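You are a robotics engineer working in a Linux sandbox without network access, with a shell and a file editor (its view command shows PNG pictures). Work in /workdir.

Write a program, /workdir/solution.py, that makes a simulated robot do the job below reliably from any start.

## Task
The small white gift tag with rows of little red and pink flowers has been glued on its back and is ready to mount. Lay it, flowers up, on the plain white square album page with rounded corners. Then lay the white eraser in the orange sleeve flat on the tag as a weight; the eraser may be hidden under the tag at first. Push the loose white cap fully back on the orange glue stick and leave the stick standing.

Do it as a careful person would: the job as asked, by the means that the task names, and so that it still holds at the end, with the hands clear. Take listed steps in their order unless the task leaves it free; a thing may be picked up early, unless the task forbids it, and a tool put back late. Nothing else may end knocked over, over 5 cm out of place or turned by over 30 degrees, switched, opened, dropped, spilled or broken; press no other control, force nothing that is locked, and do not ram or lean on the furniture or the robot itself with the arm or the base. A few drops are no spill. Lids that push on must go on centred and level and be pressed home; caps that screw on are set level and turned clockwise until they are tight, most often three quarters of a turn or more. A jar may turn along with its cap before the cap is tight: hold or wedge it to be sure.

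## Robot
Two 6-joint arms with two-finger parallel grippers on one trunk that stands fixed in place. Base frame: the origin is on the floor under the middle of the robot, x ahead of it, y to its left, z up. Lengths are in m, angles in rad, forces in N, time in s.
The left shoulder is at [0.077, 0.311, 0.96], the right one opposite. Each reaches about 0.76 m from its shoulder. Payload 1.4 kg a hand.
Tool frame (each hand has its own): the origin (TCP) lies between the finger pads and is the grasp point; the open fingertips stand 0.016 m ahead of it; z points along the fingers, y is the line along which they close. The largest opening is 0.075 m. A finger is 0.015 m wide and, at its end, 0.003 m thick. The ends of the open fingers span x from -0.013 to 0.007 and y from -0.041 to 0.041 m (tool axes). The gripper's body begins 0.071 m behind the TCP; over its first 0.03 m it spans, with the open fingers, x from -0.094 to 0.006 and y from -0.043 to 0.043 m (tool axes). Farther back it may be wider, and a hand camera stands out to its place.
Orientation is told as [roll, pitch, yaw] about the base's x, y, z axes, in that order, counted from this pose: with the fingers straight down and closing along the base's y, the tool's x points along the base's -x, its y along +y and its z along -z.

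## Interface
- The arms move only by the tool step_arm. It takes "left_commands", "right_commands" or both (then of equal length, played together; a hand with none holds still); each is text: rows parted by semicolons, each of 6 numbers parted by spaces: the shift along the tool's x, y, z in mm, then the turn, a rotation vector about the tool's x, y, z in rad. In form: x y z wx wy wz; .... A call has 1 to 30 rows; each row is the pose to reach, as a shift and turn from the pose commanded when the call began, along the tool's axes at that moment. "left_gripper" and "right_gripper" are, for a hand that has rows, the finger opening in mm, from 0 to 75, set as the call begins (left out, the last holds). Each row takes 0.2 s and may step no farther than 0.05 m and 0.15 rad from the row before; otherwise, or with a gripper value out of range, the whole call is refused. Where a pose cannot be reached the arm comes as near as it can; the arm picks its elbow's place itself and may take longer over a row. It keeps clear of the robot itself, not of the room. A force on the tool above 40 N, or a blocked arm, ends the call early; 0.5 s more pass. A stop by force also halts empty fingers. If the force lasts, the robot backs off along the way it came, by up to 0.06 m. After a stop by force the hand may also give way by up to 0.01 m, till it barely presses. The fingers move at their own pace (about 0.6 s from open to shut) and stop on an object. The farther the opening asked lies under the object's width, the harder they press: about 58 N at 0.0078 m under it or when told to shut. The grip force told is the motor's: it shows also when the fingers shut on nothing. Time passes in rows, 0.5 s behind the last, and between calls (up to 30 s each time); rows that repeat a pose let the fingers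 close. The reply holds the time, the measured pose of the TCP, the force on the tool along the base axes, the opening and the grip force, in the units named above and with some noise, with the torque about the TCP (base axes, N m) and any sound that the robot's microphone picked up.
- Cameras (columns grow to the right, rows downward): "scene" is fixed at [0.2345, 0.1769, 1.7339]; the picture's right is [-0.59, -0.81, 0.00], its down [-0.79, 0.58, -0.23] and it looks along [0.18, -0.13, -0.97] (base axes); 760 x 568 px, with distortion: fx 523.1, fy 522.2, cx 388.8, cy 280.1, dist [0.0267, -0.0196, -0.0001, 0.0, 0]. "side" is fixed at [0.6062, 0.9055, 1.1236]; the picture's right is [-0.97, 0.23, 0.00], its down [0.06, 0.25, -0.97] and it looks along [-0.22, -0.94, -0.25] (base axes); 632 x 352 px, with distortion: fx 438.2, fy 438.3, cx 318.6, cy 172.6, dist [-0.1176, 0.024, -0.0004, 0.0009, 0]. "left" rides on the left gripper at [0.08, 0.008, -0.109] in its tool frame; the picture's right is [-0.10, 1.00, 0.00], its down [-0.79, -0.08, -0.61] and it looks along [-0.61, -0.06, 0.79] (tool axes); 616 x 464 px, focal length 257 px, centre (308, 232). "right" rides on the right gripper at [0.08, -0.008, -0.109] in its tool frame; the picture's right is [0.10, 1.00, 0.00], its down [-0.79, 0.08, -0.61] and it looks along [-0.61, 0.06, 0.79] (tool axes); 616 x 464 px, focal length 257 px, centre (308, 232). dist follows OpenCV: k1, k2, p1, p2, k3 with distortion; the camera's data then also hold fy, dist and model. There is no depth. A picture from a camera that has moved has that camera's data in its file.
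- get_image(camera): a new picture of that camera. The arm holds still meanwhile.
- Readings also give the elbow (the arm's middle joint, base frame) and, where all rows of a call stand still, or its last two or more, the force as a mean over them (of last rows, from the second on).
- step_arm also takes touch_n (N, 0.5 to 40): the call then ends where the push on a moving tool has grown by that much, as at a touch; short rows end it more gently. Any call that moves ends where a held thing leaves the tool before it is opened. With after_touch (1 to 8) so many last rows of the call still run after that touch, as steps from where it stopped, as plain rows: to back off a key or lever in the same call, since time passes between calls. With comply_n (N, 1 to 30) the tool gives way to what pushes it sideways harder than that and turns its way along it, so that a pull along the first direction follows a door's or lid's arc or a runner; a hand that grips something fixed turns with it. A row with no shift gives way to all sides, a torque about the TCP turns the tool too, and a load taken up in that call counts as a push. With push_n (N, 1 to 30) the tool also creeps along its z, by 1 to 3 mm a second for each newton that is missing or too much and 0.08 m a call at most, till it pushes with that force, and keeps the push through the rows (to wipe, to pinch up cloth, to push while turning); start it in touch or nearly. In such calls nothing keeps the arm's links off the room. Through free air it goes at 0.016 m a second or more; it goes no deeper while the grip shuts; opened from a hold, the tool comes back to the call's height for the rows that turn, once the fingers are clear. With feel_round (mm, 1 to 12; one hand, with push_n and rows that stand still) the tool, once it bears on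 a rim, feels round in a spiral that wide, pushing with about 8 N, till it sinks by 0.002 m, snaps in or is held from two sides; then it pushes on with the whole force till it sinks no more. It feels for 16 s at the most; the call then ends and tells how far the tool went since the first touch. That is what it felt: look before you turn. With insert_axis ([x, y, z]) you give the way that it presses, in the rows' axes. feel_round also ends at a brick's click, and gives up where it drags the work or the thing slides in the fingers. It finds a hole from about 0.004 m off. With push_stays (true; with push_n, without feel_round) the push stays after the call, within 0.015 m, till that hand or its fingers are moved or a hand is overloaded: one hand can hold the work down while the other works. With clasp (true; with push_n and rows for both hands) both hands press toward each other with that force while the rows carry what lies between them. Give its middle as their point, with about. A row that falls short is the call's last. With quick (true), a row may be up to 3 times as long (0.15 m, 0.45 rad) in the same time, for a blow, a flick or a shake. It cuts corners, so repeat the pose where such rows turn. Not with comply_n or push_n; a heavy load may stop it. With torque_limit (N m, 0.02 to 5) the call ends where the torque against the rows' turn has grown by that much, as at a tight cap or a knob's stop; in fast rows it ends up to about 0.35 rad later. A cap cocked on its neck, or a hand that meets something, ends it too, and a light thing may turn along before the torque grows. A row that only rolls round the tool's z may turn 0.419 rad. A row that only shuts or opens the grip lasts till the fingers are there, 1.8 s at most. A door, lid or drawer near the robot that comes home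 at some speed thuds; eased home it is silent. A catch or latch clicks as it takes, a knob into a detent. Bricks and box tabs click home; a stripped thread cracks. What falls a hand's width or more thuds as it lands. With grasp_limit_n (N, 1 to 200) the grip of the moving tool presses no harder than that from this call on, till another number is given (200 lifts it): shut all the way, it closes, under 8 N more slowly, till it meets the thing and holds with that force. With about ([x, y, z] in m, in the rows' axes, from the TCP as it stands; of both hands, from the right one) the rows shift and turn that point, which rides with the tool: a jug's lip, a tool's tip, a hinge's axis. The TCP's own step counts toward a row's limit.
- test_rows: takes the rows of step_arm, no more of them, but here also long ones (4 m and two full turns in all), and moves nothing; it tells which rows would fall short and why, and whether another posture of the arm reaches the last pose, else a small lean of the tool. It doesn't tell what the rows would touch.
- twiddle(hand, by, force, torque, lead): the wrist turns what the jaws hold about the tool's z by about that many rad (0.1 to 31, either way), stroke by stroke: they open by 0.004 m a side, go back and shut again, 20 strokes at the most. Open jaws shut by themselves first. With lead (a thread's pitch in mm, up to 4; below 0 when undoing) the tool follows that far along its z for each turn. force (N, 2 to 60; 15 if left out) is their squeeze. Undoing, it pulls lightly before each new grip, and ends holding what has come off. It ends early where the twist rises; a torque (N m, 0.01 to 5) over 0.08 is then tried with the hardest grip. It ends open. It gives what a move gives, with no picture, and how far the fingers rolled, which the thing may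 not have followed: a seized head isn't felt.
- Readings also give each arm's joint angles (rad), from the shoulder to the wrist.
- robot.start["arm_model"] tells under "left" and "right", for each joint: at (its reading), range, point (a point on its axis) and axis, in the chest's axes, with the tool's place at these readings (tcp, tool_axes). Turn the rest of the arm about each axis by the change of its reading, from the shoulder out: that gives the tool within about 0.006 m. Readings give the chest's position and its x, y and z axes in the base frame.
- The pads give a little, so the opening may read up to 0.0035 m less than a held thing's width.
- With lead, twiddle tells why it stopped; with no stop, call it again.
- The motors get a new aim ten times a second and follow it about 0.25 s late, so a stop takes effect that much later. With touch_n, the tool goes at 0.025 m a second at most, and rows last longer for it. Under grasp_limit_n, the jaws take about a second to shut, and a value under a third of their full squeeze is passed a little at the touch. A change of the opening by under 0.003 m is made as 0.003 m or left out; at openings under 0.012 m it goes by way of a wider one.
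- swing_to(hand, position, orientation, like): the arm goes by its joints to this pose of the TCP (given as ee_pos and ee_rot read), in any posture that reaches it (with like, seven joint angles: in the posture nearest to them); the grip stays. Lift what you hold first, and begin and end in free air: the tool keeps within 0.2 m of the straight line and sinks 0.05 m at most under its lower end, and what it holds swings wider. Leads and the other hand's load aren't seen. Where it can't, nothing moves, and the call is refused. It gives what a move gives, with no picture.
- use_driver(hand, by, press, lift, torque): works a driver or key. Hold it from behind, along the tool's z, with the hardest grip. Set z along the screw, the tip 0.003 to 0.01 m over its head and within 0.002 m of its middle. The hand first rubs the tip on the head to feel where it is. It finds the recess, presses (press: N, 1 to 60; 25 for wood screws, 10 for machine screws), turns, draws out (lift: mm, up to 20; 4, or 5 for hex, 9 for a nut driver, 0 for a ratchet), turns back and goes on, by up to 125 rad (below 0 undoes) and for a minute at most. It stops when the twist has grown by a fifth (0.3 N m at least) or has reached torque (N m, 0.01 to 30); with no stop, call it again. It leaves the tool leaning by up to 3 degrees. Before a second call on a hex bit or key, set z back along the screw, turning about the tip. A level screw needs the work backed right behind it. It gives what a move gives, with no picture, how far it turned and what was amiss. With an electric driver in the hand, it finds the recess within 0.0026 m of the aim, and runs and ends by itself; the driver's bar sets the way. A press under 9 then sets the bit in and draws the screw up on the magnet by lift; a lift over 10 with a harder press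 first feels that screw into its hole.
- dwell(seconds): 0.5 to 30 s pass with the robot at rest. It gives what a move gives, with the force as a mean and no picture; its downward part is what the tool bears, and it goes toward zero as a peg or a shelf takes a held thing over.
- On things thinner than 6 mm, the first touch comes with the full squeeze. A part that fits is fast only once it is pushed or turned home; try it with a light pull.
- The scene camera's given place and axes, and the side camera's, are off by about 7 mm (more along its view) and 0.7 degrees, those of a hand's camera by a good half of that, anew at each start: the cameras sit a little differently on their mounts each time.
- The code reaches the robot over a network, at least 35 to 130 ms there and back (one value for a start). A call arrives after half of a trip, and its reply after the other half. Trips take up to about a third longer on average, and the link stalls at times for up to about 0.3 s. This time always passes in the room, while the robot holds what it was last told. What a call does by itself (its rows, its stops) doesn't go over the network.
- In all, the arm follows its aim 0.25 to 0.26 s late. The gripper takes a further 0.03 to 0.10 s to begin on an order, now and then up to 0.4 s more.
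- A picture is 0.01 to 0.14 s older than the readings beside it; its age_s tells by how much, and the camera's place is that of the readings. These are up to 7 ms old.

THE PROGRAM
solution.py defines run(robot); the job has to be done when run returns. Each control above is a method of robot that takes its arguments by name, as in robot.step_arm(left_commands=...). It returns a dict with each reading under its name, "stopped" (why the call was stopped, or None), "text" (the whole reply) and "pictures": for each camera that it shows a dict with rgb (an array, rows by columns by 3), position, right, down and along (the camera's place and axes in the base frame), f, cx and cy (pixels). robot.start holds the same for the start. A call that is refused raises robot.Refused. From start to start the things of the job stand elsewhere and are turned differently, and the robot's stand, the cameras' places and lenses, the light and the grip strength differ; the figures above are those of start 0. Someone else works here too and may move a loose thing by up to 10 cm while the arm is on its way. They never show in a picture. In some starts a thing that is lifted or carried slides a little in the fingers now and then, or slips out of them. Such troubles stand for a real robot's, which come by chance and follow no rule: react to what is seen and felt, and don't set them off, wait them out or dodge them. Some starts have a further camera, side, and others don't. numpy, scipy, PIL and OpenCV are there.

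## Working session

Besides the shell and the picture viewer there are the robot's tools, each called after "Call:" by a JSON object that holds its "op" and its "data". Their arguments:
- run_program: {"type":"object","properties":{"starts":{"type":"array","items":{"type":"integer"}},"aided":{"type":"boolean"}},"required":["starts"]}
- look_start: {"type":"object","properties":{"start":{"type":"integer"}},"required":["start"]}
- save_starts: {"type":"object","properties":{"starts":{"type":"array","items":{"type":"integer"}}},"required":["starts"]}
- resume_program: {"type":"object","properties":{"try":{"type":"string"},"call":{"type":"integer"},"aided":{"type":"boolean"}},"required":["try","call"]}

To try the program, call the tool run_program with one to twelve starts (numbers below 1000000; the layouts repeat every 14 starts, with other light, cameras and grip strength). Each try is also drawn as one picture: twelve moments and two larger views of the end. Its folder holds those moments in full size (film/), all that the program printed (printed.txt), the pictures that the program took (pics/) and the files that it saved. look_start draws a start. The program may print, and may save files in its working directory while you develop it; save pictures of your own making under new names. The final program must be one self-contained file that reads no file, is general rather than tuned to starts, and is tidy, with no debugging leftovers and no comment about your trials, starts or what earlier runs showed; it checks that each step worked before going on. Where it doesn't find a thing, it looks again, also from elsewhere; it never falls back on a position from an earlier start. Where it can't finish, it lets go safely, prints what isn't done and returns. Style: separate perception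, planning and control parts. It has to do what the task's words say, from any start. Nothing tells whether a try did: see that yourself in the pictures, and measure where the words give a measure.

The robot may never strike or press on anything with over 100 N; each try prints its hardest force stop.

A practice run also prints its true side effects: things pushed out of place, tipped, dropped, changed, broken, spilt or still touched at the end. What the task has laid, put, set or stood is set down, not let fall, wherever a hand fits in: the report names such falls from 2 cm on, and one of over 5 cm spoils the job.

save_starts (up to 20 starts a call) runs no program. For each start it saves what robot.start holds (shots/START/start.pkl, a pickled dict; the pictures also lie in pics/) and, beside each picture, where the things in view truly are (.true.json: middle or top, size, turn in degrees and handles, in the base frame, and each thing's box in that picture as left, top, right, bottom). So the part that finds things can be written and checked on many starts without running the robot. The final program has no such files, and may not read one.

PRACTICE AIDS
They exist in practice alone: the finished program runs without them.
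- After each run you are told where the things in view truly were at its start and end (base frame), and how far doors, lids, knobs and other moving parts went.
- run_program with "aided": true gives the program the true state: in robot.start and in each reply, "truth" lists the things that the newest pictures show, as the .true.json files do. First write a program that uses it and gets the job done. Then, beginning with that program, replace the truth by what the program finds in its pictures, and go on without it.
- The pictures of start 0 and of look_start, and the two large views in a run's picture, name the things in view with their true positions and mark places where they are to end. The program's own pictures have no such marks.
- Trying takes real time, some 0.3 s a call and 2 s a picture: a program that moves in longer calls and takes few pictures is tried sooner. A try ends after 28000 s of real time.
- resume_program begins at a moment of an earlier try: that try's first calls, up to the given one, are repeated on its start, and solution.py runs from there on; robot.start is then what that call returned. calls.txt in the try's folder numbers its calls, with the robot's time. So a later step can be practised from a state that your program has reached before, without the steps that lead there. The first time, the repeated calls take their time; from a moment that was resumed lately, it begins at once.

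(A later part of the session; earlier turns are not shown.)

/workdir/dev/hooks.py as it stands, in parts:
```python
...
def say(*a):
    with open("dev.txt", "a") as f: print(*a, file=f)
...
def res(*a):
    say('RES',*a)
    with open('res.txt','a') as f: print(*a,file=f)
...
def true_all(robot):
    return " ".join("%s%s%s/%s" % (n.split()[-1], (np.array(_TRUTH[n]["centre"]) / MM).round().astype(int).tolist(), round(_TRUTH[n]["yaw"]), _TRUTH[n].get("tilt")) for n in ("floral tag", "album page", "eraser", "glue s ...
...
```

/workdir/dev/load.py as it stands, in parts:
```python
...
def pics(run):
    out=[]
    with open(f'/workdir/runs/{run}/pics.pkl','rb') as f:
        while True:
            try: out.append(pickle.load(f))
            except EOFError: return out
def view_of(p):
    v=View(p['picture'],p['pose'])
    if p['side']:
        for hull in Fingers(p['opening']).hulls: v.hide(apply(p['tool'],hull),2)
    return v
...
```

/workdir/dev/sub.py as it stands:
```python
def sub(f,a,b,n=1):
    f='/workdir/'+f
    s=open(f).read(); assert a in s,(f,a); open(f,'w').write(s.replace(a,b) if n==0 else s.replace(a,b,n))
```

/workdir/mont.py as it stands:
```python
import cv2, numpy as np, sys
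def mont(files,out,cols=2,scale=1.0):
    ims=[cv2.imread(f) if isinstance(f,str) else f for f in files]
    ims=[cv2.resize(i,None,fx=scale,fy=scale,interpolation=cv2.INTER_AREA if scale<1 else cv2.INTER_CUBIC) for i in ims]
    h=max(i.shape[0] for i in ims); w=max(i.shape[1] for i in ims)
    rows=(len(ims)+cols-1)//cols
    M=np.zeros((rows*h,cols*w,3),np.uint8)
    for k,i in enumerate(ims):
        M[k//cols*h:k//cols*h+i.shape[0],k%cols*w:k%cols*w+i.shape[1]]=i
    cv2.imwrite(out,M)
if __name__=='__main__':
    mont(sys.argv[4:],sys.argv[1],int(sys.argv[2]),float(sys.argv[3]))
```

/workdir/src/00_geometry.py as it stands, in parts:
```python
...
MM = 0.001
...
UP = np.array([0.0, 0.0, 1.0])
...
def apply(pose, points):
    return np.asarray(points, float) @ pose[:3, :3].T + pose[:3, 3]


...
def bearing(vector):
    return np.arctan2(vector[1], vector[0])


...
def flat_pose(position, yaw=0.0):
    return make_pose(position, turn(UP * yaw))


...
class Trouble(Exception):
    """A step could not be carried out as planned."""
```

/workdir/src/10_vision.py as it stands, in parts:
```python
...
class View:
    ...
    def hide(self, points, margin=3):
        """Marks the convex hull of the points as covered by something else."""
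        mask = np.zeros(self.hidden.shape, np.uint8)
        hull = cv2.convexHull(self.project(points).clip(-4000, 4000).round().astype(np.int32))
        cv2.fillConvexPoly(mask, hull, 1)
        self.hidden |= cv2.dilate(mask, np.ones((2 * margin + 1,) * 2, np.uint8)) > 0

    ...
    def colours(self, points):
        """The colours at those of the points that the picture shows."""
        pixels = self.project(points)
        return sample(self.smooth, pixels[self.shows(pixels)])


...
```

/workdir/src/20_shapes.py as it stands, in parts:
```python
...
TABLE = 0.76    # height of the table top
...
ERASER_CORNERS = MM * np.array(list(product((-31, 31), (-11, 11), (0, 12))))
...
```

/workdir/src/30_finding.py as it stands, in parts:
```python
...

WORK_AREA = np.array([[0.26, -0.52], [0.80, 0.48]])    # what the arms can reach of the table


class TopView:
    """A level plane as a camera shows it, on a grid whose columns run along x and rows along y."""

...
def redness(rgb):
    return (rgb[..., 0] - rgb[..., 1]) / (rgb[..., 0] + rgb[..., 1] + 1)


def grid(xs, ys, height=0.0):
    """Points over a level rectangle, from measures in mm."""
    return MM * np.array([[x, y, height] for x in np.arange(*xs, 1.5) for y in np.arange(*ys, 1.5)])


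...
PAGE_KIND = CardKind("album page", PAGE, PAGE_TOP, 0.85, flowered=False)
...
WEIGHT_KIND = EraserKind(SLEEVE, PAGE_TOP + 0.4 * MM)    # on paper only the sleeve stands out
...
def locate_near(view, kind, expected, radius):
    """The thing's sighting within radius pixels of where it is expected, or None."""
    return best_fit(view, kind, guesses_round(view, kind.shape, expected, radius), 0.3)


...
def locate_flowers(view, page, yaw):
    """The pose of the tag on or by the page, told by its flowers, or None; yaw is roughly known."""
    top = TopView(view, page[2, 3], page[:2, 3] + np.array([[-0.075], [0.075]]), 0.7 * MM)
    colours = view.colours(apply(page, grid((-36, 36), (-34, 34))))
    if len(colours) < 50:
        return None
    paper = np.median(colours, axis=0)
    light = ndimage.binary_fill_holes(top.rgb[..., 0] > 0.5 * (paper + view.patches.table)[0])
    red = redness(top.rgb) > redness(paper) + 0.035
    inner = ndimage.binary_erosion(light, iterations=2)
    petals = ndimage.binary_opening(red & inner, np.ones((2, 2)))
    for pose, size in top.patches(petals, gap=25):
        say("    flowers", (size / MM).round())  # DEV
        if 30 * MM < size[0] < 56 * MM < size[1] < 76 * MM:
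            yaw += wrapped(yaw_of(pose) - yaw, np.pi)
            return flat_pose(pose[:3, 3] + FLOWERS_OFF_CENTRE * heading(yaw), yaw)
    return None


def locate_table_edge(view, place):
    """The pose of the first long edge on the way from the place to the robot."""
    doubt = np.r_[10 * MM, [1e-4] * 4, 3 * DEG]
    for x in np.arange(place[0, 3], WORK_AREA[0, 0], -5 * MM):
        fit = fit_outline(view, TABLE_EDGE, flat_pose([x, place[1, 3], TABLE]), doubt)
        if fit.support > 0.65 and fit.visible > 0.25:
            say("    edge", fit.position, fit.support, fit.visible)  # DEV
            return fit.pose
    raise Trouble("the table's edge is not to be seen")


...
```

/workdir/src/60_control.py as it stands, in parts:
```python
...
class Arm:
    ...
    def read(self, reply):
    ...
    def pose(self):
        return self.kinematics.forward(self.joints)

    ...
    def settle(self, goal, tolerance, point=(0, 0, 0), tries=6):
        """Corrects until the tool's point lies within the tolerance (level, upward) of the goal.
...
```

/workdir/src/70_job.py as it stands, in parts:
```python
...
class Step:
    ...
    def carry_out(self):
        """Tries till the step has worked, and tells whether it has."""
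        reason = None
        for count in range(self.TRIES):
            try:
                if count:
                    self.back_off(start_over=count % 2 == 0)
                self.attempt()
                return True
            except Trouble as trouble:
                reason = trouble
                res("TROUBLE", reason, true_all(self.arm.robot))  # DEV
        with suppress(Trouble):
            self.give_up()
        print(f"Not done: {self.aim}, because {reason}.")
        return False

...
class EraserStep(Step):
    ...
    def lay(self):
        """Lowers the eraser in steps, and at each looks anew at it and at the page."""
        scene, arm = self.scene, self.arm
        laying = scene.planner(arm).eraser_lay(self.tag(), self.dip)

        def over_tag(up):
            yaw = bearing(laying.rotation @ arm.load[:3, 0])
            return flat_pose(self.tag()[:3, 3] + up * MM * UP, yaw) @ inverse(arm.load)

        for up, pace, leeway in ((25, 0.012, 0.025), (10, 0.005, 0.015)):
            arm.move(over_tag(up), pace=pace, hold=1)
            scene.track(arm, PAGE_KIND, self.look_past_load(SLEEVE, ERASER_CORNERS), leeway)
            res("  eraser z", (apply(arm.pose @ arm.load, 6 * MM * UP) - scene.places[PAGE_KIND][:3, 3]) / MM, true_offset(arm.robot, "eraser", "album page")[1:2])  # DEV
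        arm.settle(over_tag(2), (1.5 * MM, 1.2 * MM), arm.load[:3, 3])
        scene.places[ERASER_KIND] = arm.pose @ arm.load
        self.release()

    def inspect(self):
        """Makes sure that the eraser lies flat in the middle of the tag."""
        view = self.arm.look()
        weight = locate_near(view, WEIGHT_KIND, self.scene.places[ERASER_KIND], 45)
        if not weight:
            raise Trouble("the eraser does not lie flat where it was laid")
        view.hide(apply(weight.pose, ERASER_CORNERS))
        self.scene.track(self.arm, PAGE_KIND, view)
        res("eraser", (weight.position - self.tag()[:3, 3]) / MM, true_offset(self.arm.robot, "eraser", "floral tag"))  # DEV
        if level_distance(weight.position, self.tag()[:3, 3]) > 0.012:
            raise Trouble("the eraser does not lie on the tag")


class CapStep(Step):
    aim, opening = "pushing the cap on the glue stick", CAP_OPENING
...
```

View /workdir/v/a.png

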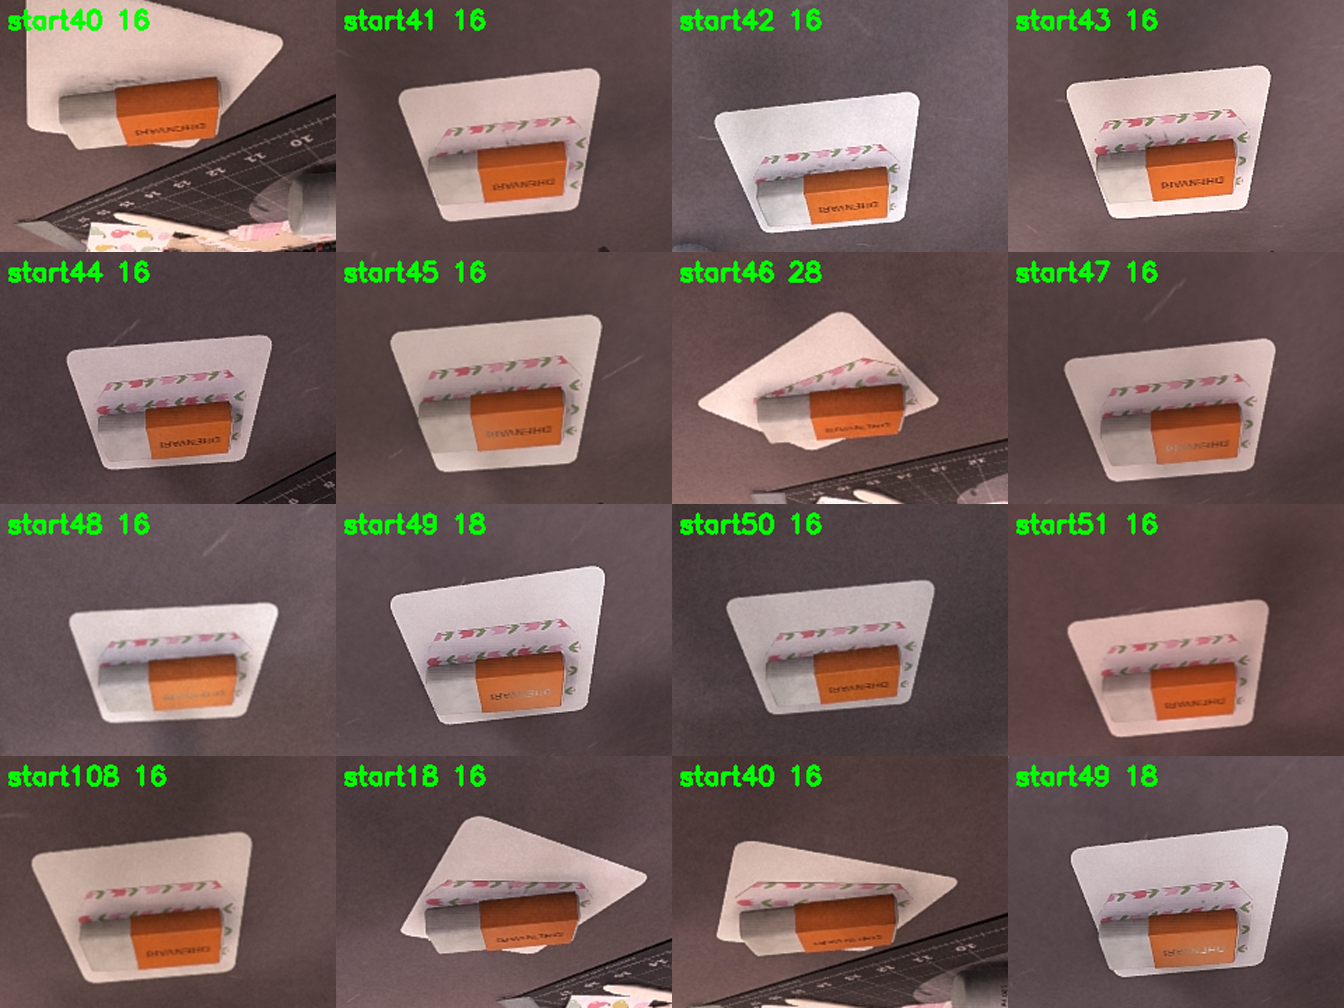

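```bash
cd /workdir/dev && cat > flowchk2.py <<'EOF'
from load import *
import re
for d in sorted(glob.glob('/workdir/runs/056_start*')+glob.glob('/workdir/runs/059_start*')):
    run=os.path.basename(d); lines=open(d+'/dev.txt').read().splitlines()
    k=None
    for l in lines:
        m=re.match(r'\s+PIC (\d+) left',l)
        if m: last=int(m.group(1))
        if l.startswith('RES eraser ['): k=last
    if k is None: continue
    p=pics(run)[k]; v=view_of(p); t=p['truth']
    tool=p['tool']
    guess=flat_pose(tool[:3,3]*[1,1,0]+[0,0,TABLE], bearing(tool[:3,1]))
    ws=[locate_near(v,WEIGHT_KIND,guess@flat_pose([0,0,0],a),60) for a in (0,np.pi)]
    ws=[w for w in ws if w]
    if not ws: print(run,'none'); continue
    w=max(ws,key=lambda w:w.quality)
    v.hide(apply(w.pose,ERASER_CORNERS))
    tag=w.pose@flat_pose([0,0,0],np.pi/2)
    c=v.colours(apply(tag,grid((-25,25),(-27,27))))
    r=redness(c)
    print(run,len(c),np.round(np.percentile(r,[5,20,50,90,95,98])-np.median(r),3), 'share %.3f'%np.mean(r>np.median(r)+0.035))
EOF
sed -i 's/np.round(np.percentile(r,\[5,20,50,90,95,98\])-np.median(r),3)/1000*(np.percentile(r,[5,20,50,90,95,98])-np.median(r))/' flowchk2.py; python3 flowchk2.py
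```

```text
056_start40 270 [-7.59 -4.25  0.    4.99  6.32  7.92] share 0.000
056_start41 266 [-21.94  -9.87  -0.    69.4   99.21 174.09] share 0.147
056_start42 259 [-32.13  -9.43   0.    69.65 111.78 197.9 ] share 0.178
056_start43 266 [-23.56  -3.77   0.    63.45 121.41 178.35] share 0.132
056_start44 261 [-14.19  -5.08   0.    51.08  90.84 133.26] share 0.130
056_start45 276 [-24.55  -6.44   0.    65.47 113.8  153.41] share 0.149
056_start46 239 [-18.75 -13.7    0.    44.    77.67 119.77] share 0.121
056_start47 276 [-24.22  -7.49   0.    68.05 112.59 168.79] share 0.159
056_start48 252 [-18.13  -6.69   0.    74.86 103.86 142.94] share 0.183
056_start49 286 [-26.05 -18.38  -0.    47.44  81.63 124.07] share 0.164
056_start50 256 [-28.01  -7.41   0.    73.12 108.25 153.5 ] share 0.148
056_start51 255 [-18.17  -6.04   0.    63.91 103.17 157.81] share 0.122
059_start108 288 [-20.4   -7.16  -0.    60.1  113.64 154.  ] share 0.139
059_start18 252 [-15.97  -8.37   0.    82.36 129.46 169.78] share 0.179
059_start40 238 [-13.79  -6.09   0.    71.48 100.72 155.19] share 0.155
059_start49 288 [-24.51 -18.19   0.    30.68  83.49 113.3 ] share 0.090
```

```bash
cd /workdir && grep -h TROUBLE runs/0[3-6]*/res.txt | sed -E 's/ (tag|page|eraser|stick|cap)\[.*//' | sort | uniq -c | sort -rn; grep -l "has moved\|no longer" runs/0[3-6]*/res.txt | while read f; do echo $f $(grep -h -m1 "has moved\|no longer" $f | cut -c1-50); done
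```

```text
     20 TROUBLE the floral tag is not to be seen
     16 TROUBLE the album page is not to be seen
     13 TROUBLE the eraser has moved
     12 TROUBLE the left hand does not get to its place
     11 TROUBLE the tag does not lie on the page
      8 TROUBLE the eraser is no longer in its place
      7 TROUBLE the load has slipped out of the fingers
      7 TROUBLE the floral tag is no longer in its place
      6 TROUBLE the cap is no longer in its place
      6 TROUBLE the album page is no longer in its place
      3 TROUBLE the glue stick is not to be seen
      3 TROUBLE the glue stick is no longer in its place
      2 TROUBLE the capped glue stick is not to be seen
      2 TROUBLE the cap does not go over the neck
      1 TROUBLE the tag does not get to the middle of the page
      1 TROUBLE the left arm was stopped (stopped in row 8 (left hand): the held thing left the tool; the commanded pose is now the measured one)
      1 TROUBLE the left arm was stopped (stopped in row 5 (left hand): the held thing left the tool; the commanded pose is now the measured one)
      1 TROUBLE the left arm was stopped (stopped in row 10 (left hand): the held thing left the tool; the commanded pose is now the measured one)
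      1 TROUBLE the left arm refused a move (it found no way there; nothing moved)
      1 TROUBLE the left arm did not get through (stopped in row 6 (left hand): the held thing left the tool; the commanded pose is now the measured one)
      1 TROUBLE the glue stick has moved
      1 TROUBLE the eraser is not to be seen
      1 TROUBLE the cap has not gone over the neck
      1 TROUBLE the cap has moved
      1 TROUBLE the album page has moved
runs/030_start2/res.txt TROUBLE the eraser has moved tag[593,104,761]-134/
runs/030_start4/res.txt TROUBLE the eraser has moved tag[589,-78,761]-90/0
runs/031_start13/res.txt TROUBLE the glue stick is no longer in its place t
runs/031_start4/res.txt TROUBLE the floral tag is no longer in its place t
runs/031_start8/res.txt TROUBLE the cap is no longer in its place tag[575,
runs/035_start16/res.txt TROUBLE the eraser has moved tag[595,105,761]-135/
runs/035_start4/res.txt TROUBLE the eraser has moved tag[592,-74,761]-91/0
runs/035_start8/res.txt TROUBLE the eraser is no longer in its place tag[5
runs/036_start20/res.txt TROUBLE the eraser has moved tag[533,-39,761]-146/
runs/036_start24/res.txt TROUBLE the eraser has moved tag[485,-47,761]-91/0
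runs/036_start26/res.txt TROUBLE the eraser is no longer in its place tag[6
runs/036_start27/res.txt TROUBLE the eraser has moved tag[560,64,761]-70/0
runs/036_start28/res.txt TROUBLE the eraser has moved tag[503,-1,761]-84/0
runs/038_start11/res.txt TROUBLE the eraser is no longer in its place tag[5
runs/038_start5/res.txt TROUBLE the album page is no longer in its place t
runs/038_start6/res.txt TROUBLE the floral tag is no longer in its place t
runs/038_start7/res.txt TROUBLE the eraser is no longer in its place tag[4
runs/043_start108/res.txt TROUBLE the glue stick has moved tag[489,-49,761]-
runs/049_start4/res.txt TROUBLE the floral tag is no longer in its place
runs/055_start0/res.txt TROUBLE the album page is no longer in its place t
runs/055_start3/res.txt TROUBLE the album page is no longer in its place t
runs/055_start5/res.txt TROUBLE the album page is no longer in its place t
runs/055_start7/res.txt TROUBLE the album page is no longer in its place t
runs/056_start46/res.txt TROUBLE the album page is no longer in its place t
runs/056_start49/res.txt TROUBLE the eraser has moved tag[448,23,761]-148/0
runs/057_start3/res.txt TROUBLE the eraser has moved tag[533,76,761]-135/0
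runs/058_start8/res.txt TROUBLE the eraser has moved tag[572,100,761]-61/0
runs/059_start49/res.txt TROUBLE the eraser has moved tag[447,20,761]-147/0
```

```bash
cd /workdir && ls runs/056_start46 && cat runs/056_start46/res.txt | cut -c1-220; cat runs/056_start49/res.txt | cut -c1-220; cat runs/056_start46/printed.txt | head
```

```text
calls.txt
dev.txt
film
film.png
pics
pics.pkl
printed.txt
res.txt
solution.py
TROUBLE the album page is no longer in its place tag[607,-66,799]-149/31 page[586,-77,760]-80/0 eraser[500,210,766]-90/0 stick[453,-326,803]-100/0 cap[440,-200,777]-90/0
tag on page [5.35 1.3 ] -10 ('true', array([5., 3., 1.]), -91.0, -80.0)
TROUBLE the eraser is no longer in its place tag[591,-74,761]-91/0 page[586,-77,760]-80/0 eraser[553,154,766]-90/0 stick[453,-326,803]-100/0 cap[440,-200,777]-90/0
TROUBLE the left arm did not get through (stopped in row 6 (left hand): the held thing left the tool; the commanded pose is now the measured one) tag[591,-74,761]-91/0 page[586,-77,760]-80/0 eraser[552,155,784]-89/0 stic
  eraser z [ 6.28  6.83 25.59] (array([ 3.,  8., 27.]),)
  eraser z [ 5.32  3.36 13.8 ] (array([ 2.,  4., 15.]),)
eraser [-3.33  2.8   0.8 ] ('true', array([-3.,  1.,  6.]), -114.0, -91.0)
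  over neck [  2.65   0.75 -11.9 ] (array([-16.,   0.,  63.]),)
  over neck [-0.08 -0.96  0.66] (array([-14.,   2.,  51.]),)
  seat [-0.68 -0.09  4.86] tilt [ 1.14 -0.19  0.  ] z 4.6  ((0.849, 2), 1)
  seat [-0.25 -0.05  9.08] tilt [-1.7  -0.03  0.  ] z 9.0  ((0.845, 1), 2)
  seat [-0.83 -0.15 11.96] tilt [-0.83 -0.19  0.  ] z 12.2  ((0.842, 1), 1)
  seat [-1.29 -0.11 13.78] tilt [-1.27 -0.16  0.  ] z 13.9 snap ((0.841, 1), 1)
  seat [-1.08 -0.1  13.53] tilt [-1.27 -0.22  0.  ] z 13.4 snap ((0.841, 1), 1)
  capped 0.81 open 0.46
END tag[591,-74,761]-91/0 page[586,-77,760]-80/0 eraser[588,-73,767]-114/0 stick[452,-326,803]-100/0 cap[452,-326,841]-110/0
tag on page [ 0.5  -6.36] -2 ('true', array([ 2., -5.,  1.]), -148.0, 34.0)
TROUBLE the eraser has moved tag[448,23,761]-148/0 page[446,28,760]34/0 eraser[451,148,766]-92/0 stick[515,-344,803]-141/0 cap[440,-200,777]-90/0
  eraser z [ 0.77 -1.79 26.17] (array([ 1., -4., 26.]),)
  eraser z [-1.04 -5.06 12.32] (array([-1., -7., 12.]),)
eraser [-0.67 -0.18  1.5 ] ('true', array([-2., -3.,  6.]), -148.0, -148.0)
  over neck [  1.13   1.04 -10.09] (array([-14.,   0.,  61.]),)
  over neck [-0.33  0.88  0.31] (array([-13.,   0.,  51.]),)
  seat [0.19 0.04 1.22] tilt [ 5.26 -0.06  0.  ] z 1.5  ((0.852, 1), 5)
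  seat [ 0.18 -0.05  5.46] tilt [-1.42 -0.08  0.  ] z 6.2  ((0.847, 1), 1)
  seat [ 0.13 -0.05 10.55] tilt [-0.24 -0.24  0.  ] z 12.4  ((0.842, 1), 0)
  seat [-0.25  0.   12.3 ] tilt [ 0.4  -0.02  0.  ] z 15.2 snap ((0.841, 0), 0)
  seat [ 0.03  0.01 11.99] tilt [0.13 0.02 0.  ] z 14.1 snap ((0.841, 0), 0)
  capped 0.81 open 0.45
END tag[448,23,761]-148/0 page[446,28,760]34/0 eraser[446,20,767]-148/0 stick[512,-344,803]-141/0 cap[512,-344,841]-112/0
```

```bash
cd /workdir && cp -r src src_v6 && cd dev && python3 - <<'EOF'
from sub import sub
sub('src/00_geometry.py','''    """A step could not be carried out as planned."""
''','''    """A step could not be carried out as planned."""


class Impasse(Trouble):
    """A trouble that no further try would mend."""
''')
sub('src/30_finding.py','''def locate_table_edge(view, place):''','''def flowers_show(view, tag):
    """Whether there are petals on what the view shows of the tag's place."""
    shades = redness(view.colours(apply(tag, grid((-25, 25), (-27, 27)))))
    say("    petals", len(shades), np.mean(shades > np.median(shades) + PETAL_REDNESS))  # DEV
    return len(shades) > 30 and np.mean(shades > np.median(shades) + PETAL_REDNESS) > 0.025


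def locate_table_edge(view, place):''')
sub('src/30_finding.py','redness(paper) + 0.035','redness(paper) + PETAL_REDNESS')
sub('src/30_finding.py','''of the table


class TopView''','''of the table
PETAL_REDNESS = 0.035                                  # over that of the paper


class TopView''')
sub('src/70_job.py','''                res("TROUBLE", reason, true_all(self.arm.robot))  # DEV
''','''                res("TROUBLE", reason, true_all(self.arm.robot))  # DEV
                if isinstance(trouble, Impasse):
                    break
''')
sub('src/70_job.py','(10, 0.005, 0.015))','(13, 0.005, 0.015))')
sub('src/70_job.py','arm.settle(over_tag(2), (1.5 * MM, 1.2 * MM), arm.load[:3, 3])','arm.settle(over_tag(3), (3 * MM, 1.2 * MM), arm.load[:3, 3])\n        res("  eraser release", (apply(arm.pose @ arm.load, 6 * MM * UP) - scene.places[PAGE_KIND][:3, 3]) / MM)  # DEV')
sub('src/70_job.py','''            raise Trouble("the eraser does not lie on the tag")
''','''            raise Trouble("the eraser does not lie on the tag")
        if not flowers_show(view, self.tag()):
            raise Impasse("the tag no longer shows on the page")
''')
EOF
cd .. && ./mk.sh
```

```text
(no output)
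```

Call:
{"op": "run_program", "data": {"starts": [52,53,54,55,56,57,58,59,60,61,62,63], "aided": true}}

```text
start 52: the program ran to its end; ended at 124 s after 111 calls; force stops 0; side effects: none; picture: runs/061_start52/film.png
truly, at the start (base frame, m): floral tag middle [0.499, 0.21, 0.772], turned -90.0 degrees; album page middle [0.482, -0.049, 0.76], turned 90.0 degrees; eraser middle [0.5, 0.21, 0.766], turned -90.0 degrees; glue stick middle [0.491, -0.258, 0.803], turned -103.0 degrees; glue core middle [0.491, -0.258, 0.823], slid to -0.0 (shut 0.0, open 0.012); glue stick cap middle [0.44, -0.2, 0.777], turned -90.0 degrees; glue stick knob middle [0.491, -0.258, 0.764], turned to -0.0 degrees (shut 0.0, open 720.0)
truly, at the end (base frame, m): floral tag middle [0.486, -0.046, 0.761], turned -90.0 degrees; album page middle [0.482, -0.049, 0.76], turned 90.0 degrees; eraser middle [0.485, -0.051, 0.767], turned -90.0 degrees; glue stick middle [0.489, -0.258, 0.803], turned -103.0 degrees; glue stick cap middle [0.489, -0.259, 0.841], turned -102.0 degrees; glue core middle [0.489, -0.259, 0.823], slid to 0.0 (shut 0.0, open 0.012); glue stick knob middle [0.489, -0.258, 0.764], turned to 0.1 degrees (shut 0.0, open 720.0)
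truly, parts that move: glue core slides from 0 (shut) to 12 (open) mm: -0 at the start, -0 to -0 on the way, 0 at the end; glue stick knob turns from 0 (shut) to 720 (open) degrees: -0 at the start, -0 to 0.1 on the way, 0.1 at the end; clip jaw turns from 0 (shut) to 32 (open) degrees: 2 at the start, 2 to 2 on the way, 2 at the end; tag end turns from 0 (shut) to 80 (open) degrees: 0 at the start, 0 to 0 on the way, 0 at the end; tin lid turns from 0 (shut) to 115 (open) degrees: -0 at the start, -0 to -0 on the way, -0 at the end; booklet cover turns from 0 (shut) to 178 (open) degrees: -0 at the start, -0 to -0 on the way, -0 at the end; tag end turns from 0 (shut) to 80 (open) degrees: -0 at the start, -0 to -0 on the way, -0 at the end; tag end turns from 0 (shut) to 80 (open) degrees: 0 at the start, 0 to 0 on the way, 0 at the end

start 53: the program ran to its end; ended at 131 s after 113 calls; force stops 0; side effects: none; picture: runs/061_start53/film.png
truly, at the start (base frame, m): floral tag middle [0.499, 0.21, 0.772], turned -90.0 degrees; album page middle [0.523, 0.034, 0.76], turned -85.0 degrees; eraser middle [0.5, 0.21, 0.766], turned -90.0 degrees; glue stick middle [0.622, -0.227, 0.803], turned 18.0 degrees; glue stick cap middle [0.44, -0.2, 0.777], turned -90.0 degrees; glue core middle [0.622, -0.227, 0.823], slid to -0.0 (shut 0.0, open 0.012); glue stick knob middle [0.622, -0.227, 0.764], turned to -0.0 degrees (shut 0.0, open 720.0)
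truly, at the end (base frame, m): floral tag middle [0.527, 0.036, 0.761], turned -86.0 degrees; album page middle [0.523, 0.034, 0.76], turned -85.0 degrees; eraser middle [0.528, 0.032, 0.767], turned -85.0 degrees; glue stick middle [0.621, -0.227, 0.803], turned 18.0 degrees
truly, parts that move: glue core slides from 0 (shut) to 12 (open) mm: -0 at the start, -0 to -0 on the way, 0 at the end; glue stick knob turns from 0 (shut) to 720 (open) degrees: -0 at the start, -0 to -0 on the way, 0 at the end; clip jaw turns from 0 (shut) to 32 (open) degrees: 2 at the start, 2 to 2 on the way, 2 at the end; tag end turns from 0 (shut) to 80 (open) degrees: 0 at the start, 0 to 0 on the way, 0 at the end; tin lid turns from 0 (shut) to 115 (open) degrees: -0 at the start, -0 to -0 on the way, -0 at the end; booklet cover turns from 0 (shut) to 178 (open) degrees: -0 at the start, -0 to -0 on the way, -0 at the end; tag end turns from 0 (shut) to 80 (open) degrees: -0 at the start, -0 to -0 on the way, -0 at the end; tag end turns from 0 (shut) to 80 (open) degrees: 0 at the start, 0 to 0 on the way, 0 at the end

start 54: the program ran to its end; ended at 132 s after 118 calls; force stops 0; side effects: none; picture: runs/061_start54/film.png
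truly, at the start (base frame, m): floral tag middle [0.549, 0.21, 0.772], turned -90.0 degrees; album page middle [0.674, -0.007, 0.76], turned -150.0 degrees; eraser middle [0.55, 0.21, 0.766], turned -90.0 degrees; glue stick middle [0.543, -0.143, 0.803], turned -72.0 degrees; glue stick cap middle [0.49, -0.2, 0.777], turned -90.0 degrees; glue core middle [0.543, -0.143, 0.823], slid to -0.0 (shut 0.0, open 0.012); glue stick knob middle [0.543, -0.143, 0.764], turned to -0.0 degrees (shut 0.0, open 720.0)
truly, at the end (base frame, m): floral tag middle [0.673, -0.009, 0.761], turned -139.0 degrees; album page middle [0.674, -0.007, 0.76], turned -150.0 degrees; eraser middle [0.668, -0.007, 0.767], turned -127.0 degrees; glue stick middle [0.542, -0.144, 0.803], turned -72.0 degrees
truly, parts that move: glue core slides from 0 (shut) to 12 (open) mm: -0 at the start, -0 to -0 on the way, 0 at the end; glue stick knob turns from 0 (shut) to 720 (open) degrees: -0 at the start, -0 to 0.1 on the way, 0.1 at the end; tag end turns from 0 (shut) to 80 (open) degrees: 0 at the start, 0 to 0 on the way, 0 at the end; clip jaw turns from 0 (shut) to 32 (open) degrees: 2 at the start, 2 to 2 on the way, 2 at the end; tin lid turns from 0 (shut) to 115 (open) degrees: -0 at the start, -0 to -0 on the way, -0 at the end; booklet cover turns from 0 (shut) to 178 (open) degrees: -0 at the start, -0 to -0 on the way, -0 at the end; tag end turns from 0 (shut) to 80 (open) degrees: -0 at the start, -0 to -0 on the way, -0 at the end; tag end turns from 0 (shut) to 80 (open) degrees: 0 at the start, 0 to 0 on the way, -0 at the end

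start 55: the program ran to its end; ended at 134 s after 118 calls; force stops 0; side effects: none; picture: runs/061_start55/film.png
truly, at the start (base frame, m): floral tag middle [0.499, 0.21, 0.772], turned -90.0 degrees; album page middle [0.559, 0.062, 0.76], turned -159.0 degrees; eraser middle [0.5, 0.21, 0.766], turned -90.0 degrees; glue stick middle [0.61, -0.207, 0.803], turned -128.0 degrees; glue stick cap middle [0.44, -0.2, 0.777], turned -90.0 degrees; glue core middle [0.61, -0.207, 0.823], slid to -0.0 (shut 0.0, open 0.012); glue stick knob middle [0.61, -0.207, 0.764], turned to -0.0 degrees (shut 0.0, open 720.0)
truly, at the end (base frame, m): floral tag middle [0.56, 0.064, 0.761], turned -70.0 degrees; album page middle [0.559, 0.062, 0.76], turned -159.0 degrees; eraser middle [0.561, 0.062, 0.767], turned -68.0 degrees; glue stick middle [0.611, -0.207, 0.803], turned -128.0 degrees
truly, parts that move: glue core slides from 0 (shut) to 12 (open) mm: -0 at the start, -0 to -0 on the way, 0 at the end; glue stick knob turns from 0 (shut) to 720 (open) degrees: -0 at the start, -0 to 0.1 on the way, 0.1 at the end; clip jaw turns from 0 (shut) to 32 (open) degrees: 2 at the start, 2 to 2 on the way, 2 at the end; tag end turns from 0 (shut) to 80 (open) degrees: 0 at the start, 0 to 0 on the way, 0 at the end; tin lid turns from 0 (shut) to 115 (open) degrees: -0 at the start, -0 to -0 on the way, -0 at the end; booklet cover turns from 0 (shut) to 178 (open) degrees: -0 at the start, -0 to -0 on the way, -0 at the end; tag end turns from 0 (shut) to 80 (open) degrees: -0 at the start, -0 to -0 on the way, -0 at the end; tag end turns from 0 (shut) to 80 (open) degrees: 0 at the start, 0 to 0 on the way, 0 at the end

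start 56: the program ran to its end; ended at 127 s after 107 calls; force stops 0; side effects: none; picture: runs/061_start56/film.png
truly, at the start (base frame, m): floral tag middle [0.549, 0.26, 0.772], turned -90.0 degrees; album page middle [0.501, -0.004, 0.76], turned -84.0 degrees; eraser middle [0.55, 0.26, 0.766], turned -90.0 degrees; glue stick middle [0.564, -0.086, 0.803], turned 30.0 degrees; glue stick cap middle [0.49, -0.15, 0.777], turned -90.0 degrees; glue core middle [0.564, -0.086, 0.823], slid to -0.0 (shut 0.0, open 0.012); glue stick knob middle [0.564, -0.086, 0.764], turned to -0.0 degrees (shut 0.0, open 720.0)
truly, at the end (base frame, m): floral tag middle [0.502, -0.003, 0.761], turned -85.0 degrees; album page middle [0.501, -0.004, 0.76], turned -84.0 degrees; eraser middle [0.502, -0.009, 0.767], turned -86.0 degrees; glue stick middle [0.564, -0.086, 0.803], turned 30.0 degrees
truly, parts that move: glue core slides from 0 (shut) to 12 (open) mm: -0 at the start, -0 to -0 on the way, 0 at the end; glue stick knob turns from 0 (shut) to 720 (open) degrees: -0 at the start, -0 to -0 on the way, 0 at the end; clip jaw turns from 0 (shut) to 32 (open) degrees: 2 at the start, 2 to 2 on the way, 2 at the end; tag end turns from 0 (shut) to 80 (open) degrees: 0 at the start, 0 to 0 on the way, 0 at the end; tin lid turns from 0 (shut) to 115 (open) degrees: -0 at the start, -0 to -0 on the way, -0 at the end; booklet cover turns from 0 (shut) to 178 (open) degrees: -0 at the start, -0 to -0 on the way, -0 at the end; tag end turns from 0 (shut) to 80 (open) degrees: -0 at the start, -0 to -0 on the way, -0 at the end; pliers handle turns from 0 (shut) to 8 (open) degrees: -0 at the start, -0 to -0 on the way, -0 at the end

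start 57: the program ran to its end; ended at 121 s after 104 calls; force stops 0; side effects: none; picture: runs/061_start57/film.png
truly, at the start (base frame, m): floral tag middle [0.499, 0.26, 0.772], turned -90.0 degrees; album page middle [0.464, -0.014, 0.76], turned -2.0 degrees; eraser middle [0.5, 0.26, 0.766], turned -90.0 degrees; glue stick middle [0.477, -0.237, 0.803], turned -41.0 degrees; glue stick cap middle [0.44, -0.15, 0.777], turned -90.0 degrees; glue core middle [0.477, -0.237, 0.823], slid to -0.0 (shut 0.0, open 0.012); glue stick knob middle [0.477, -0.237, 0.764], turned to -0.0 degrees (shut 0.0, open 720.0)
truly, at the end (base frame, m): floral tag middle [0.469, -0.014, 0.761], turned -94.0 degrees; album page middle [0.464, -0.014, 0.76], turned -2.0 degrees; eraser middle [0.469, -0.017, 0.767], turned -92.0 degrees; glue stick middle [0.474, -0.237, 0.803], turned -41.0 degrees; glue stick cap middle [0.474, -0.237, 0.841], turned -106.0 degrees; glue stick knob middle [0.474, -0.237, 0.764], turned to -0.0 degrees (shut 0.0, open 720.0)
truly, parts that move: glue core slides from 0 (shut) to 12 (open) mm: -0 at the start, -0 to -0 on the way, -0 at the end; glue stick knob turns from 0 (shut) to 720 (open) degrees: -0 at the start, -0 to -0 on the way, -0 at the end; clip jaw turns from 0 (shut) to 32 (open) degrees: 2 at the start, 2 to 2 on the way, 2 at the end; tag end turns from 0 (shut) to 80 (open) degrees: 0 at the start, 0 to 0 on the way, 0 at the end; tin lid turns from 0 (shut) to 115 (open) degrees: -0 at the start, -0 to -0 on the way, -0 at the end; booklet cover turns from 0 (shut) to 178 (open) degrees: -0 at the start, -0 to -0 on the way, -0 at the end; tag end turns from 0 (shut) to 80 (open) degrees: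 -0 at the start, -0 to -0 on the way, -0 at the end; pliers handle turns from 0 (shut) to 8 (open) degrees: -0 at the start, -0 to -0 on the way, -0 at the end

start 58: the program ran to its end; ended at 126 s after 110 calls; force stops 0; side effects: none; picture: runs/061_start58/film.png
truly, at the start (base frame, m): floral tag middle [0.499, 0.26, 0.772], turned -90.0 degrees; album page middle [0.594, 0.105, 0.76], turned 44.0 degrees; eraser middle [0.5, 0.26, 0.766], turned -90.0 degrees; glue stick middle [0.596, -0.162, 0.803], turned -56.0 degrees; glue stick cap middle [0.44, -0.15, 0.777], turned -90.0 degrees; glue core middle [0.596, -0.162, 0.823], slid to -0.0 (shut 0.0, open 0.012); glue stick knob middle [0.596, -0.162, 0.764], turned to -0.0 degrees (shut 0.0, open 720.0)
truly, at the end (base frame, m): floral tag middle [0.597, 0.103, 0.761], turned -136.0 degrees; album page middle [0.594, 0.105, 0.76], turned 44.0 degrees; eraser middle [0.593, 0.103, 0.767], turned -135.0 degrees; glue stick middle [0.596, -0.162, 0.803], turned -56.0 degrees
truly, parts that move: glue core slides from 0 (shut) to 12 (open) mm: -0 at the start, -0 to -0 on the way, -0 at the end; glue stick knob turns from 0 (shut) to 720 (open) degrees: -0 at the start, -0 to -0 on the way, -0 at the end; tag end turns from 0 (shut) to 80 (open) degrees: 0 at the start, 0 to 0 on the way, 0 at the end; clip jaw turns from 0 (shut) to 32 (open) degrees: 2 at the start, 2 to 2 on the way, 2 at the end; tin lid turns from 0 (shut) to 115 (open) degrees: -0 at the start, -0 to -0 on the way, -0 at the end; booklet cover turns from 0 (shut) to 178 (open) degrees: -0 at the start, -0 to -0 on the way, -0 at the end; tag end turns from 0 (shut) to 80 (open) degrees: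 -0 at the start, -0 to -0 on the way, -0 at the end; tag end turns from 0 (shut) to 80 (open) degrees: 0 at the start, 0 to 0 on the way, 0 at the end

start 59: the program ran to its end; ended at 126 s after 113 calls; force stops 0; side effects: none; picture: runs/061_start59/film.png
truly, at the start (base frame, m): floral tag middle [0.499, 0.26, 0.772], turned -90.0 degrees; album page middle [0.531, 0.076, 0.76], turned 136.0 degrees; eraser middle [0.5, 0.26, 0.766], turned -90.0 degrees; glue stick middle [0.544, -0.124, 0.803], turned -104.0 degrees; glue stick cap middle [0.44, -0.15, 0.777], turned -90.0 degrees; glue core middle [0.544, -0.124, 0.823], slid to -0.0 (shut 0.0, open 0.012); glue stick knob middle [0.544, -0.124, 0.764], turned to -0.0 degrees (shut 0.0, open 720.0)
truly, at the end (base frame, m): floral tag middle [0.533, 0.076, 0.761], turned -133.0 degrees; album page middle [0.531, 0.076, 0.76], turned 136.0 degrees; eraser middle [0.533, 0.073, 0.767], turned -133.0 degrees; glue stick middle [0.539, -0.127, 0.803], turned -104.0 degrees
truly, parts that move: glue core slides from 0 (shut) to 12 (open) mm: -0 at the start, -0 to -0 on the way, 0 at the end; glue stick knob turns from 0 (shut) to 720 (open) degrees: -0 at the start, -0 to 0.2 on the way, 0.1 at the end; clip jaw turns from 0 (shut) to 32 (open) degrees: 2 at the start, 2 to 2 on the way, 2 at the end; tag end turns from 0 (shut) to 80 (open) degrees: 0 at the start, 0 to 0 on the way, 0 at the end; tin lid turns from 0 (shut) to 115 (open) degrees: -0 at the start, -0 to -0 on the way, -0 at the end; booklet cover turns from 0 (shut) to 178 (open) degrees: -0 at the start, -0 to -0 on the way, -0 at the end; tag end turns from 0 (shut) to 80 (open) degrees: -0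 at the start, -0 to -0 on the way, -0 at the end; tag end turns from 0 (shut) to 80 (open) degrees: 0 at the start, 0 to 0 on the way, 0 at the end

start 60: the program ran to its end; ended at 135 s after 116 calls; force stops 0; side effects: none; picture: runs/061_start60/film.png
truly, at the start (base frame, m): floral tag middle [0.499, 0.21, 0.772], turned -90.0 degrees; album page middle [0.586, -0.077, 0.76], turned -80.0 degrees; eraser middle [0.5, 0.21, 0.766], turned -90.0 degrees; glue stick middle [0.453, -0.326, 0.803], turned -100.0 degrees; glue core middle [0.453, -0.326, 0.823], slid to -0.0 (shut 0.0, open 0.012); glue stick cap middle [0.44, -0.2, 0.777], turned -90.0 degrees; glue stick knob middle [0.453, -0.326, 0.764], turned to -0.0 degrees (shut 0.0, open 720.0); plain gift tag middle [0.683, 0.415, 0.76], turned 121.0 degrees
truly, at the end (base frame, m): floral tag middle [0.586, -0.078, 0.761], turned -150.0 degrees; album page middle [0.586, -0.077, 0.76], turned -80.0 degrees; eraser middle [0.582, -0.077, 0.767], turned -151.0 degrees; glue stick middle [0.451, -0.327, 0.803], turned -99.0 degrees; glue stick cap middle [0.451, -0.327, 0.841], turned -109.0 degrees; glue core middle [0.451, -0.327, 0.823], slid to -0.0 (shut 0.0, open 0.012); glue stick knob middle [0.451, -0.327, 0.764], turned to -0.0 degrees (shut 0.0, open 720.0)
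truly, parts that move: glue core slides from 0 (shut) to 12 (open) mm: -0 at the start, -0 to -0 on the way, -0 at the end; glue stick knob turns from 0 (shut) to 720 (open) degrees: -0 at the start, -0 to -0 on the way, -0 at the end; tag end turns from 0 (shut) to 80 (open) degrees: 0 at the start, 0 to 0 on the way, 0 at the end; clip jaw turns from 0 (shut) to 32 (open) degrees: 2 at the start, 2 to 2 on the way, 2 at the end; tin lid turns from 0 (shut) to 115 (open) degrees: -0 at the start, -0 to -0 on the way, -0 at the end; tag end turns from 0 (shut) to 80 (open) degrees: 0 at the start, 0 to 0 on the way, 0 at the end; tag end turns from 0 (shut) to 80 (open) degrees: -0 at the start, -0 to -0 on the way, -0 at the end; booklet cover turns from 0 (shut) to 178 (open) degrees: -0 at the start, -0 to -0 on the way, -0 at the end

start 61: the program ran to its end; ended at 119 s after 109 calls; force stops 0; side effects: none; picture: runs/061_start61/film.png
truly, at the start (base frame, m): floral tag middle [0.499, 0.21, 0.772], turned -90.0 degrees; album page middle [0.452, 0.008, 0.76], turned 45.0 degrees; eraser middle [0.5, 0.21, 0.766], turned -90.0 degrees; glue stick middle [0.591, -0.196, 0.803], turned 0.0 degrees; glue stick cap middle [0.44, -0.2, 0.777], turned -90.0 degrees; glue core middle [0.591, -0.196, 0.823], slid to -0.0 (shut 0.0, open 0.012); glue stick knob middle [0.591, -0.196, 0.764], turned to -0.0 degrees (shut 0.0, open 720.0)
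truly, at the end (base frame, m): floral tag middle [0.454, 0.006, 0.761], turned -138.0 degrees; album page middle [0.452, 0.008, 0.76], turned 45.0 degrees; eraser middle [0.452, 0.005, 0.767], turned -137.0 degrees; glue stick middle [0.591, -0.196, 0.803], turned 0.0 degrees; glue stick cap middle [0.591, -0.196, 0.841], turned -96.0 degrees
truly, parts that move: glue core slides from 0 (shut) to 12 (open) mm: -0 at the start, -0 to -0 on the way, -0 at the end; glue stick knob turns from 0 (shut) to 720 (open) degrees: -0 at the start, -0 to -0 on the way, 0 at the end; tag end turns from 0 (shut) to 80 (open) degrees: 0 at the start, 0 to 0 on the way, 0 at the end; clip jaw turns from 0 (shut) to 32 (open) degrees: 2 at the start, 2 to 2 on the way, 2 at the end; tin lid turns from 0 (shut) to 115 (open) degrees: -0 at the start, -0 to -0 on the way, -0 at the end; booklet cover turns from 0 (shut) to 178 (open) degrees: -0 at the start, -0 to -0 on the way, -0 at the end; tag end turns from 0 (shut) to 80 (open) degrees: -0 at the start, -0 to -0 on the way, -0 at the end; tag end turns from 0 (shut) to 80 (open) degrees: 0 at the start, 0 to 0 on the way, 0 at the end

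start 62: the program ran to its end; ended at 122 s after 109 calls; force stops 0; side effects: none; picture: runs/061_start62/film.png
truly, at the start (base frame, m): floral tag middle [0.499, 0.26, 0.772], turned -90.0 degrees; album page middle [0.531, -0.038, 0.76], turned 34.0 degrees; eraser middle [0.5, 0.26, 0.766], turned -90.0 degrees; glue stick middle [0.603, -0.134, 0.803], turned 88.0 degrees; glue stick cap middle [0.44, -0.15, 0.777], turned -90.0 degrees; glue core middle [0.603, -0.134, 0.823], slid to -0.0 (shut 0.0, open 0.012); glue stick knob middle [0.603, -0.134, 0.764], turned to -0.0 degrees (shut 0.0, open 720.0)
truly, at the end (base frame, m): floral tag middle [0.531, -0.04, 0.761], turned -147.0 degrees; album page middle [0.531, -0.038, 0.76], turned 34.0 degrees; eraser middle [0.528, -0.041, 0.767], turned -148.0 degrees; glue stick middle [0.602, -0.135, 0.803], turned 88.0 degrees
truly, parts that move: glue core slides from 0 (shut) to 12 (open) mm: -0 at the start, -0 to -0 on the way, -0 at the end; glue stick knob turns from 0 (shut) to 720 (open) degrees: -0 at the start, -0 to -0 on the way, -0 at the end; clip jaw turns from 0 (shut) to 32 (open) degrees: 2 at the start, 2 to 2 on the way, 2 at the end; tag end turns from 0 (shut) to 80 (open) degrees: 0 at the start, 0 to 0 on the way, 0 at the end; tin lid turns from 0 (shut) to 115 (open) degrees: -0 at the start, -0 to -0 on the way, -0 at the end; booklet cover turns from 0 (shut) to 178 (open) degrees: -0 at the start, -0 to -0 on the way, -0 at the end; tag end turns from 0 (shut) to 80 (open) degrees: -0 at the start, -0 to -0 on the way, -0 at the end; tag end turns from 0 (shut) to 80 (open) degrees: 0 at the start, 0 to 0 on the way, 0 at the end

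start 63: the program ran to its end; ended at 132 s after 121 calls; force stops 0; side effects: none; picture: runs/061_start63/film.png
truly, at the start (base frame, m): floral tag middle [0.499, 0.21, 0.772], turned -90.0 degrees; album page middle [0.446, 0.028, 0.76], turned 34.0 degrees; eraser middle [0.5, 0.21, 0.766], turned -90.0 degrees; glue stick middle [0.515, -0.344, 0.803], turned -141.0 degrees; glue stick cap middle [0.44, -0.2, 0.777], turned -90.0 degrees; glue core middle [0.515, -0.344, 0.823], slid to -0.0 (shut 0.0, open 0.012); glue stick knob middle [0.515, -0.344, 0.764], turned to -0.0 degrees (shut 0.0, open 720.0); plain gift tag middle [0.683, 0.415, 0.76], turned 121.0 degrees
truly, at the end (base frame, m): floral tag middle [0.448, 0.022, 0.761], turned -147.0 degrees; album page middle [0.446, 0.028, 0.76], turned 34.0 degrees; eraser middle [0.445, 0.021, 0.767], turned -145.0 degrees; glue stick middle [0.519, -0.345, 0.803], turned -139.0 degrees; glue stick cap middle [0.519, -0.345, 0.841], turned -112.0 degrees; glue core middle [0.519, -0.345, 0.823], slid to 0.0 (shut 0.0, open 0.012); glue stick knob middle [0.519, -0.345, 0.764], turned to 0.0 degrees (shut 0.0, open 720.0)
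truly, parts that move: glue core slides from 0 (shut) to 12 (open) mm: -0 at the start, -0 to -0 on the way, 0 at the end; glue stick knob turns from 0 (shut) to 720 (open) degrees: -0 at the start, -0 to -0 on the way, 0 at the end; tag end turns from 0 (shut) to 80 (open) degrees: 0 at the start, 0 to 0 on the way, 0 at the end; clip jaw turns from 0 (shut) to 32 (open) degrees: 2 at the start, 2 to 2 on the way, 2 at the end; tin lid turns from 0 (shut) to 115 (open) degrees: -0 at the start, -0 to -0 on the way, -0 at the end; booklet cover turns from 0 (shut) to 178 (open) degrees: -0 at the start, -0 to -0 on the way, -0 at the end; tag end turns from 0 (shut) to 80 (open) degrees: -0 at the start, -0 to -0 on the way, -0 at the end; tag end turns from 0 (shut) to 80 (open) degrees: 0 at the start, 0 to 0 on the way, -0 at the end
```

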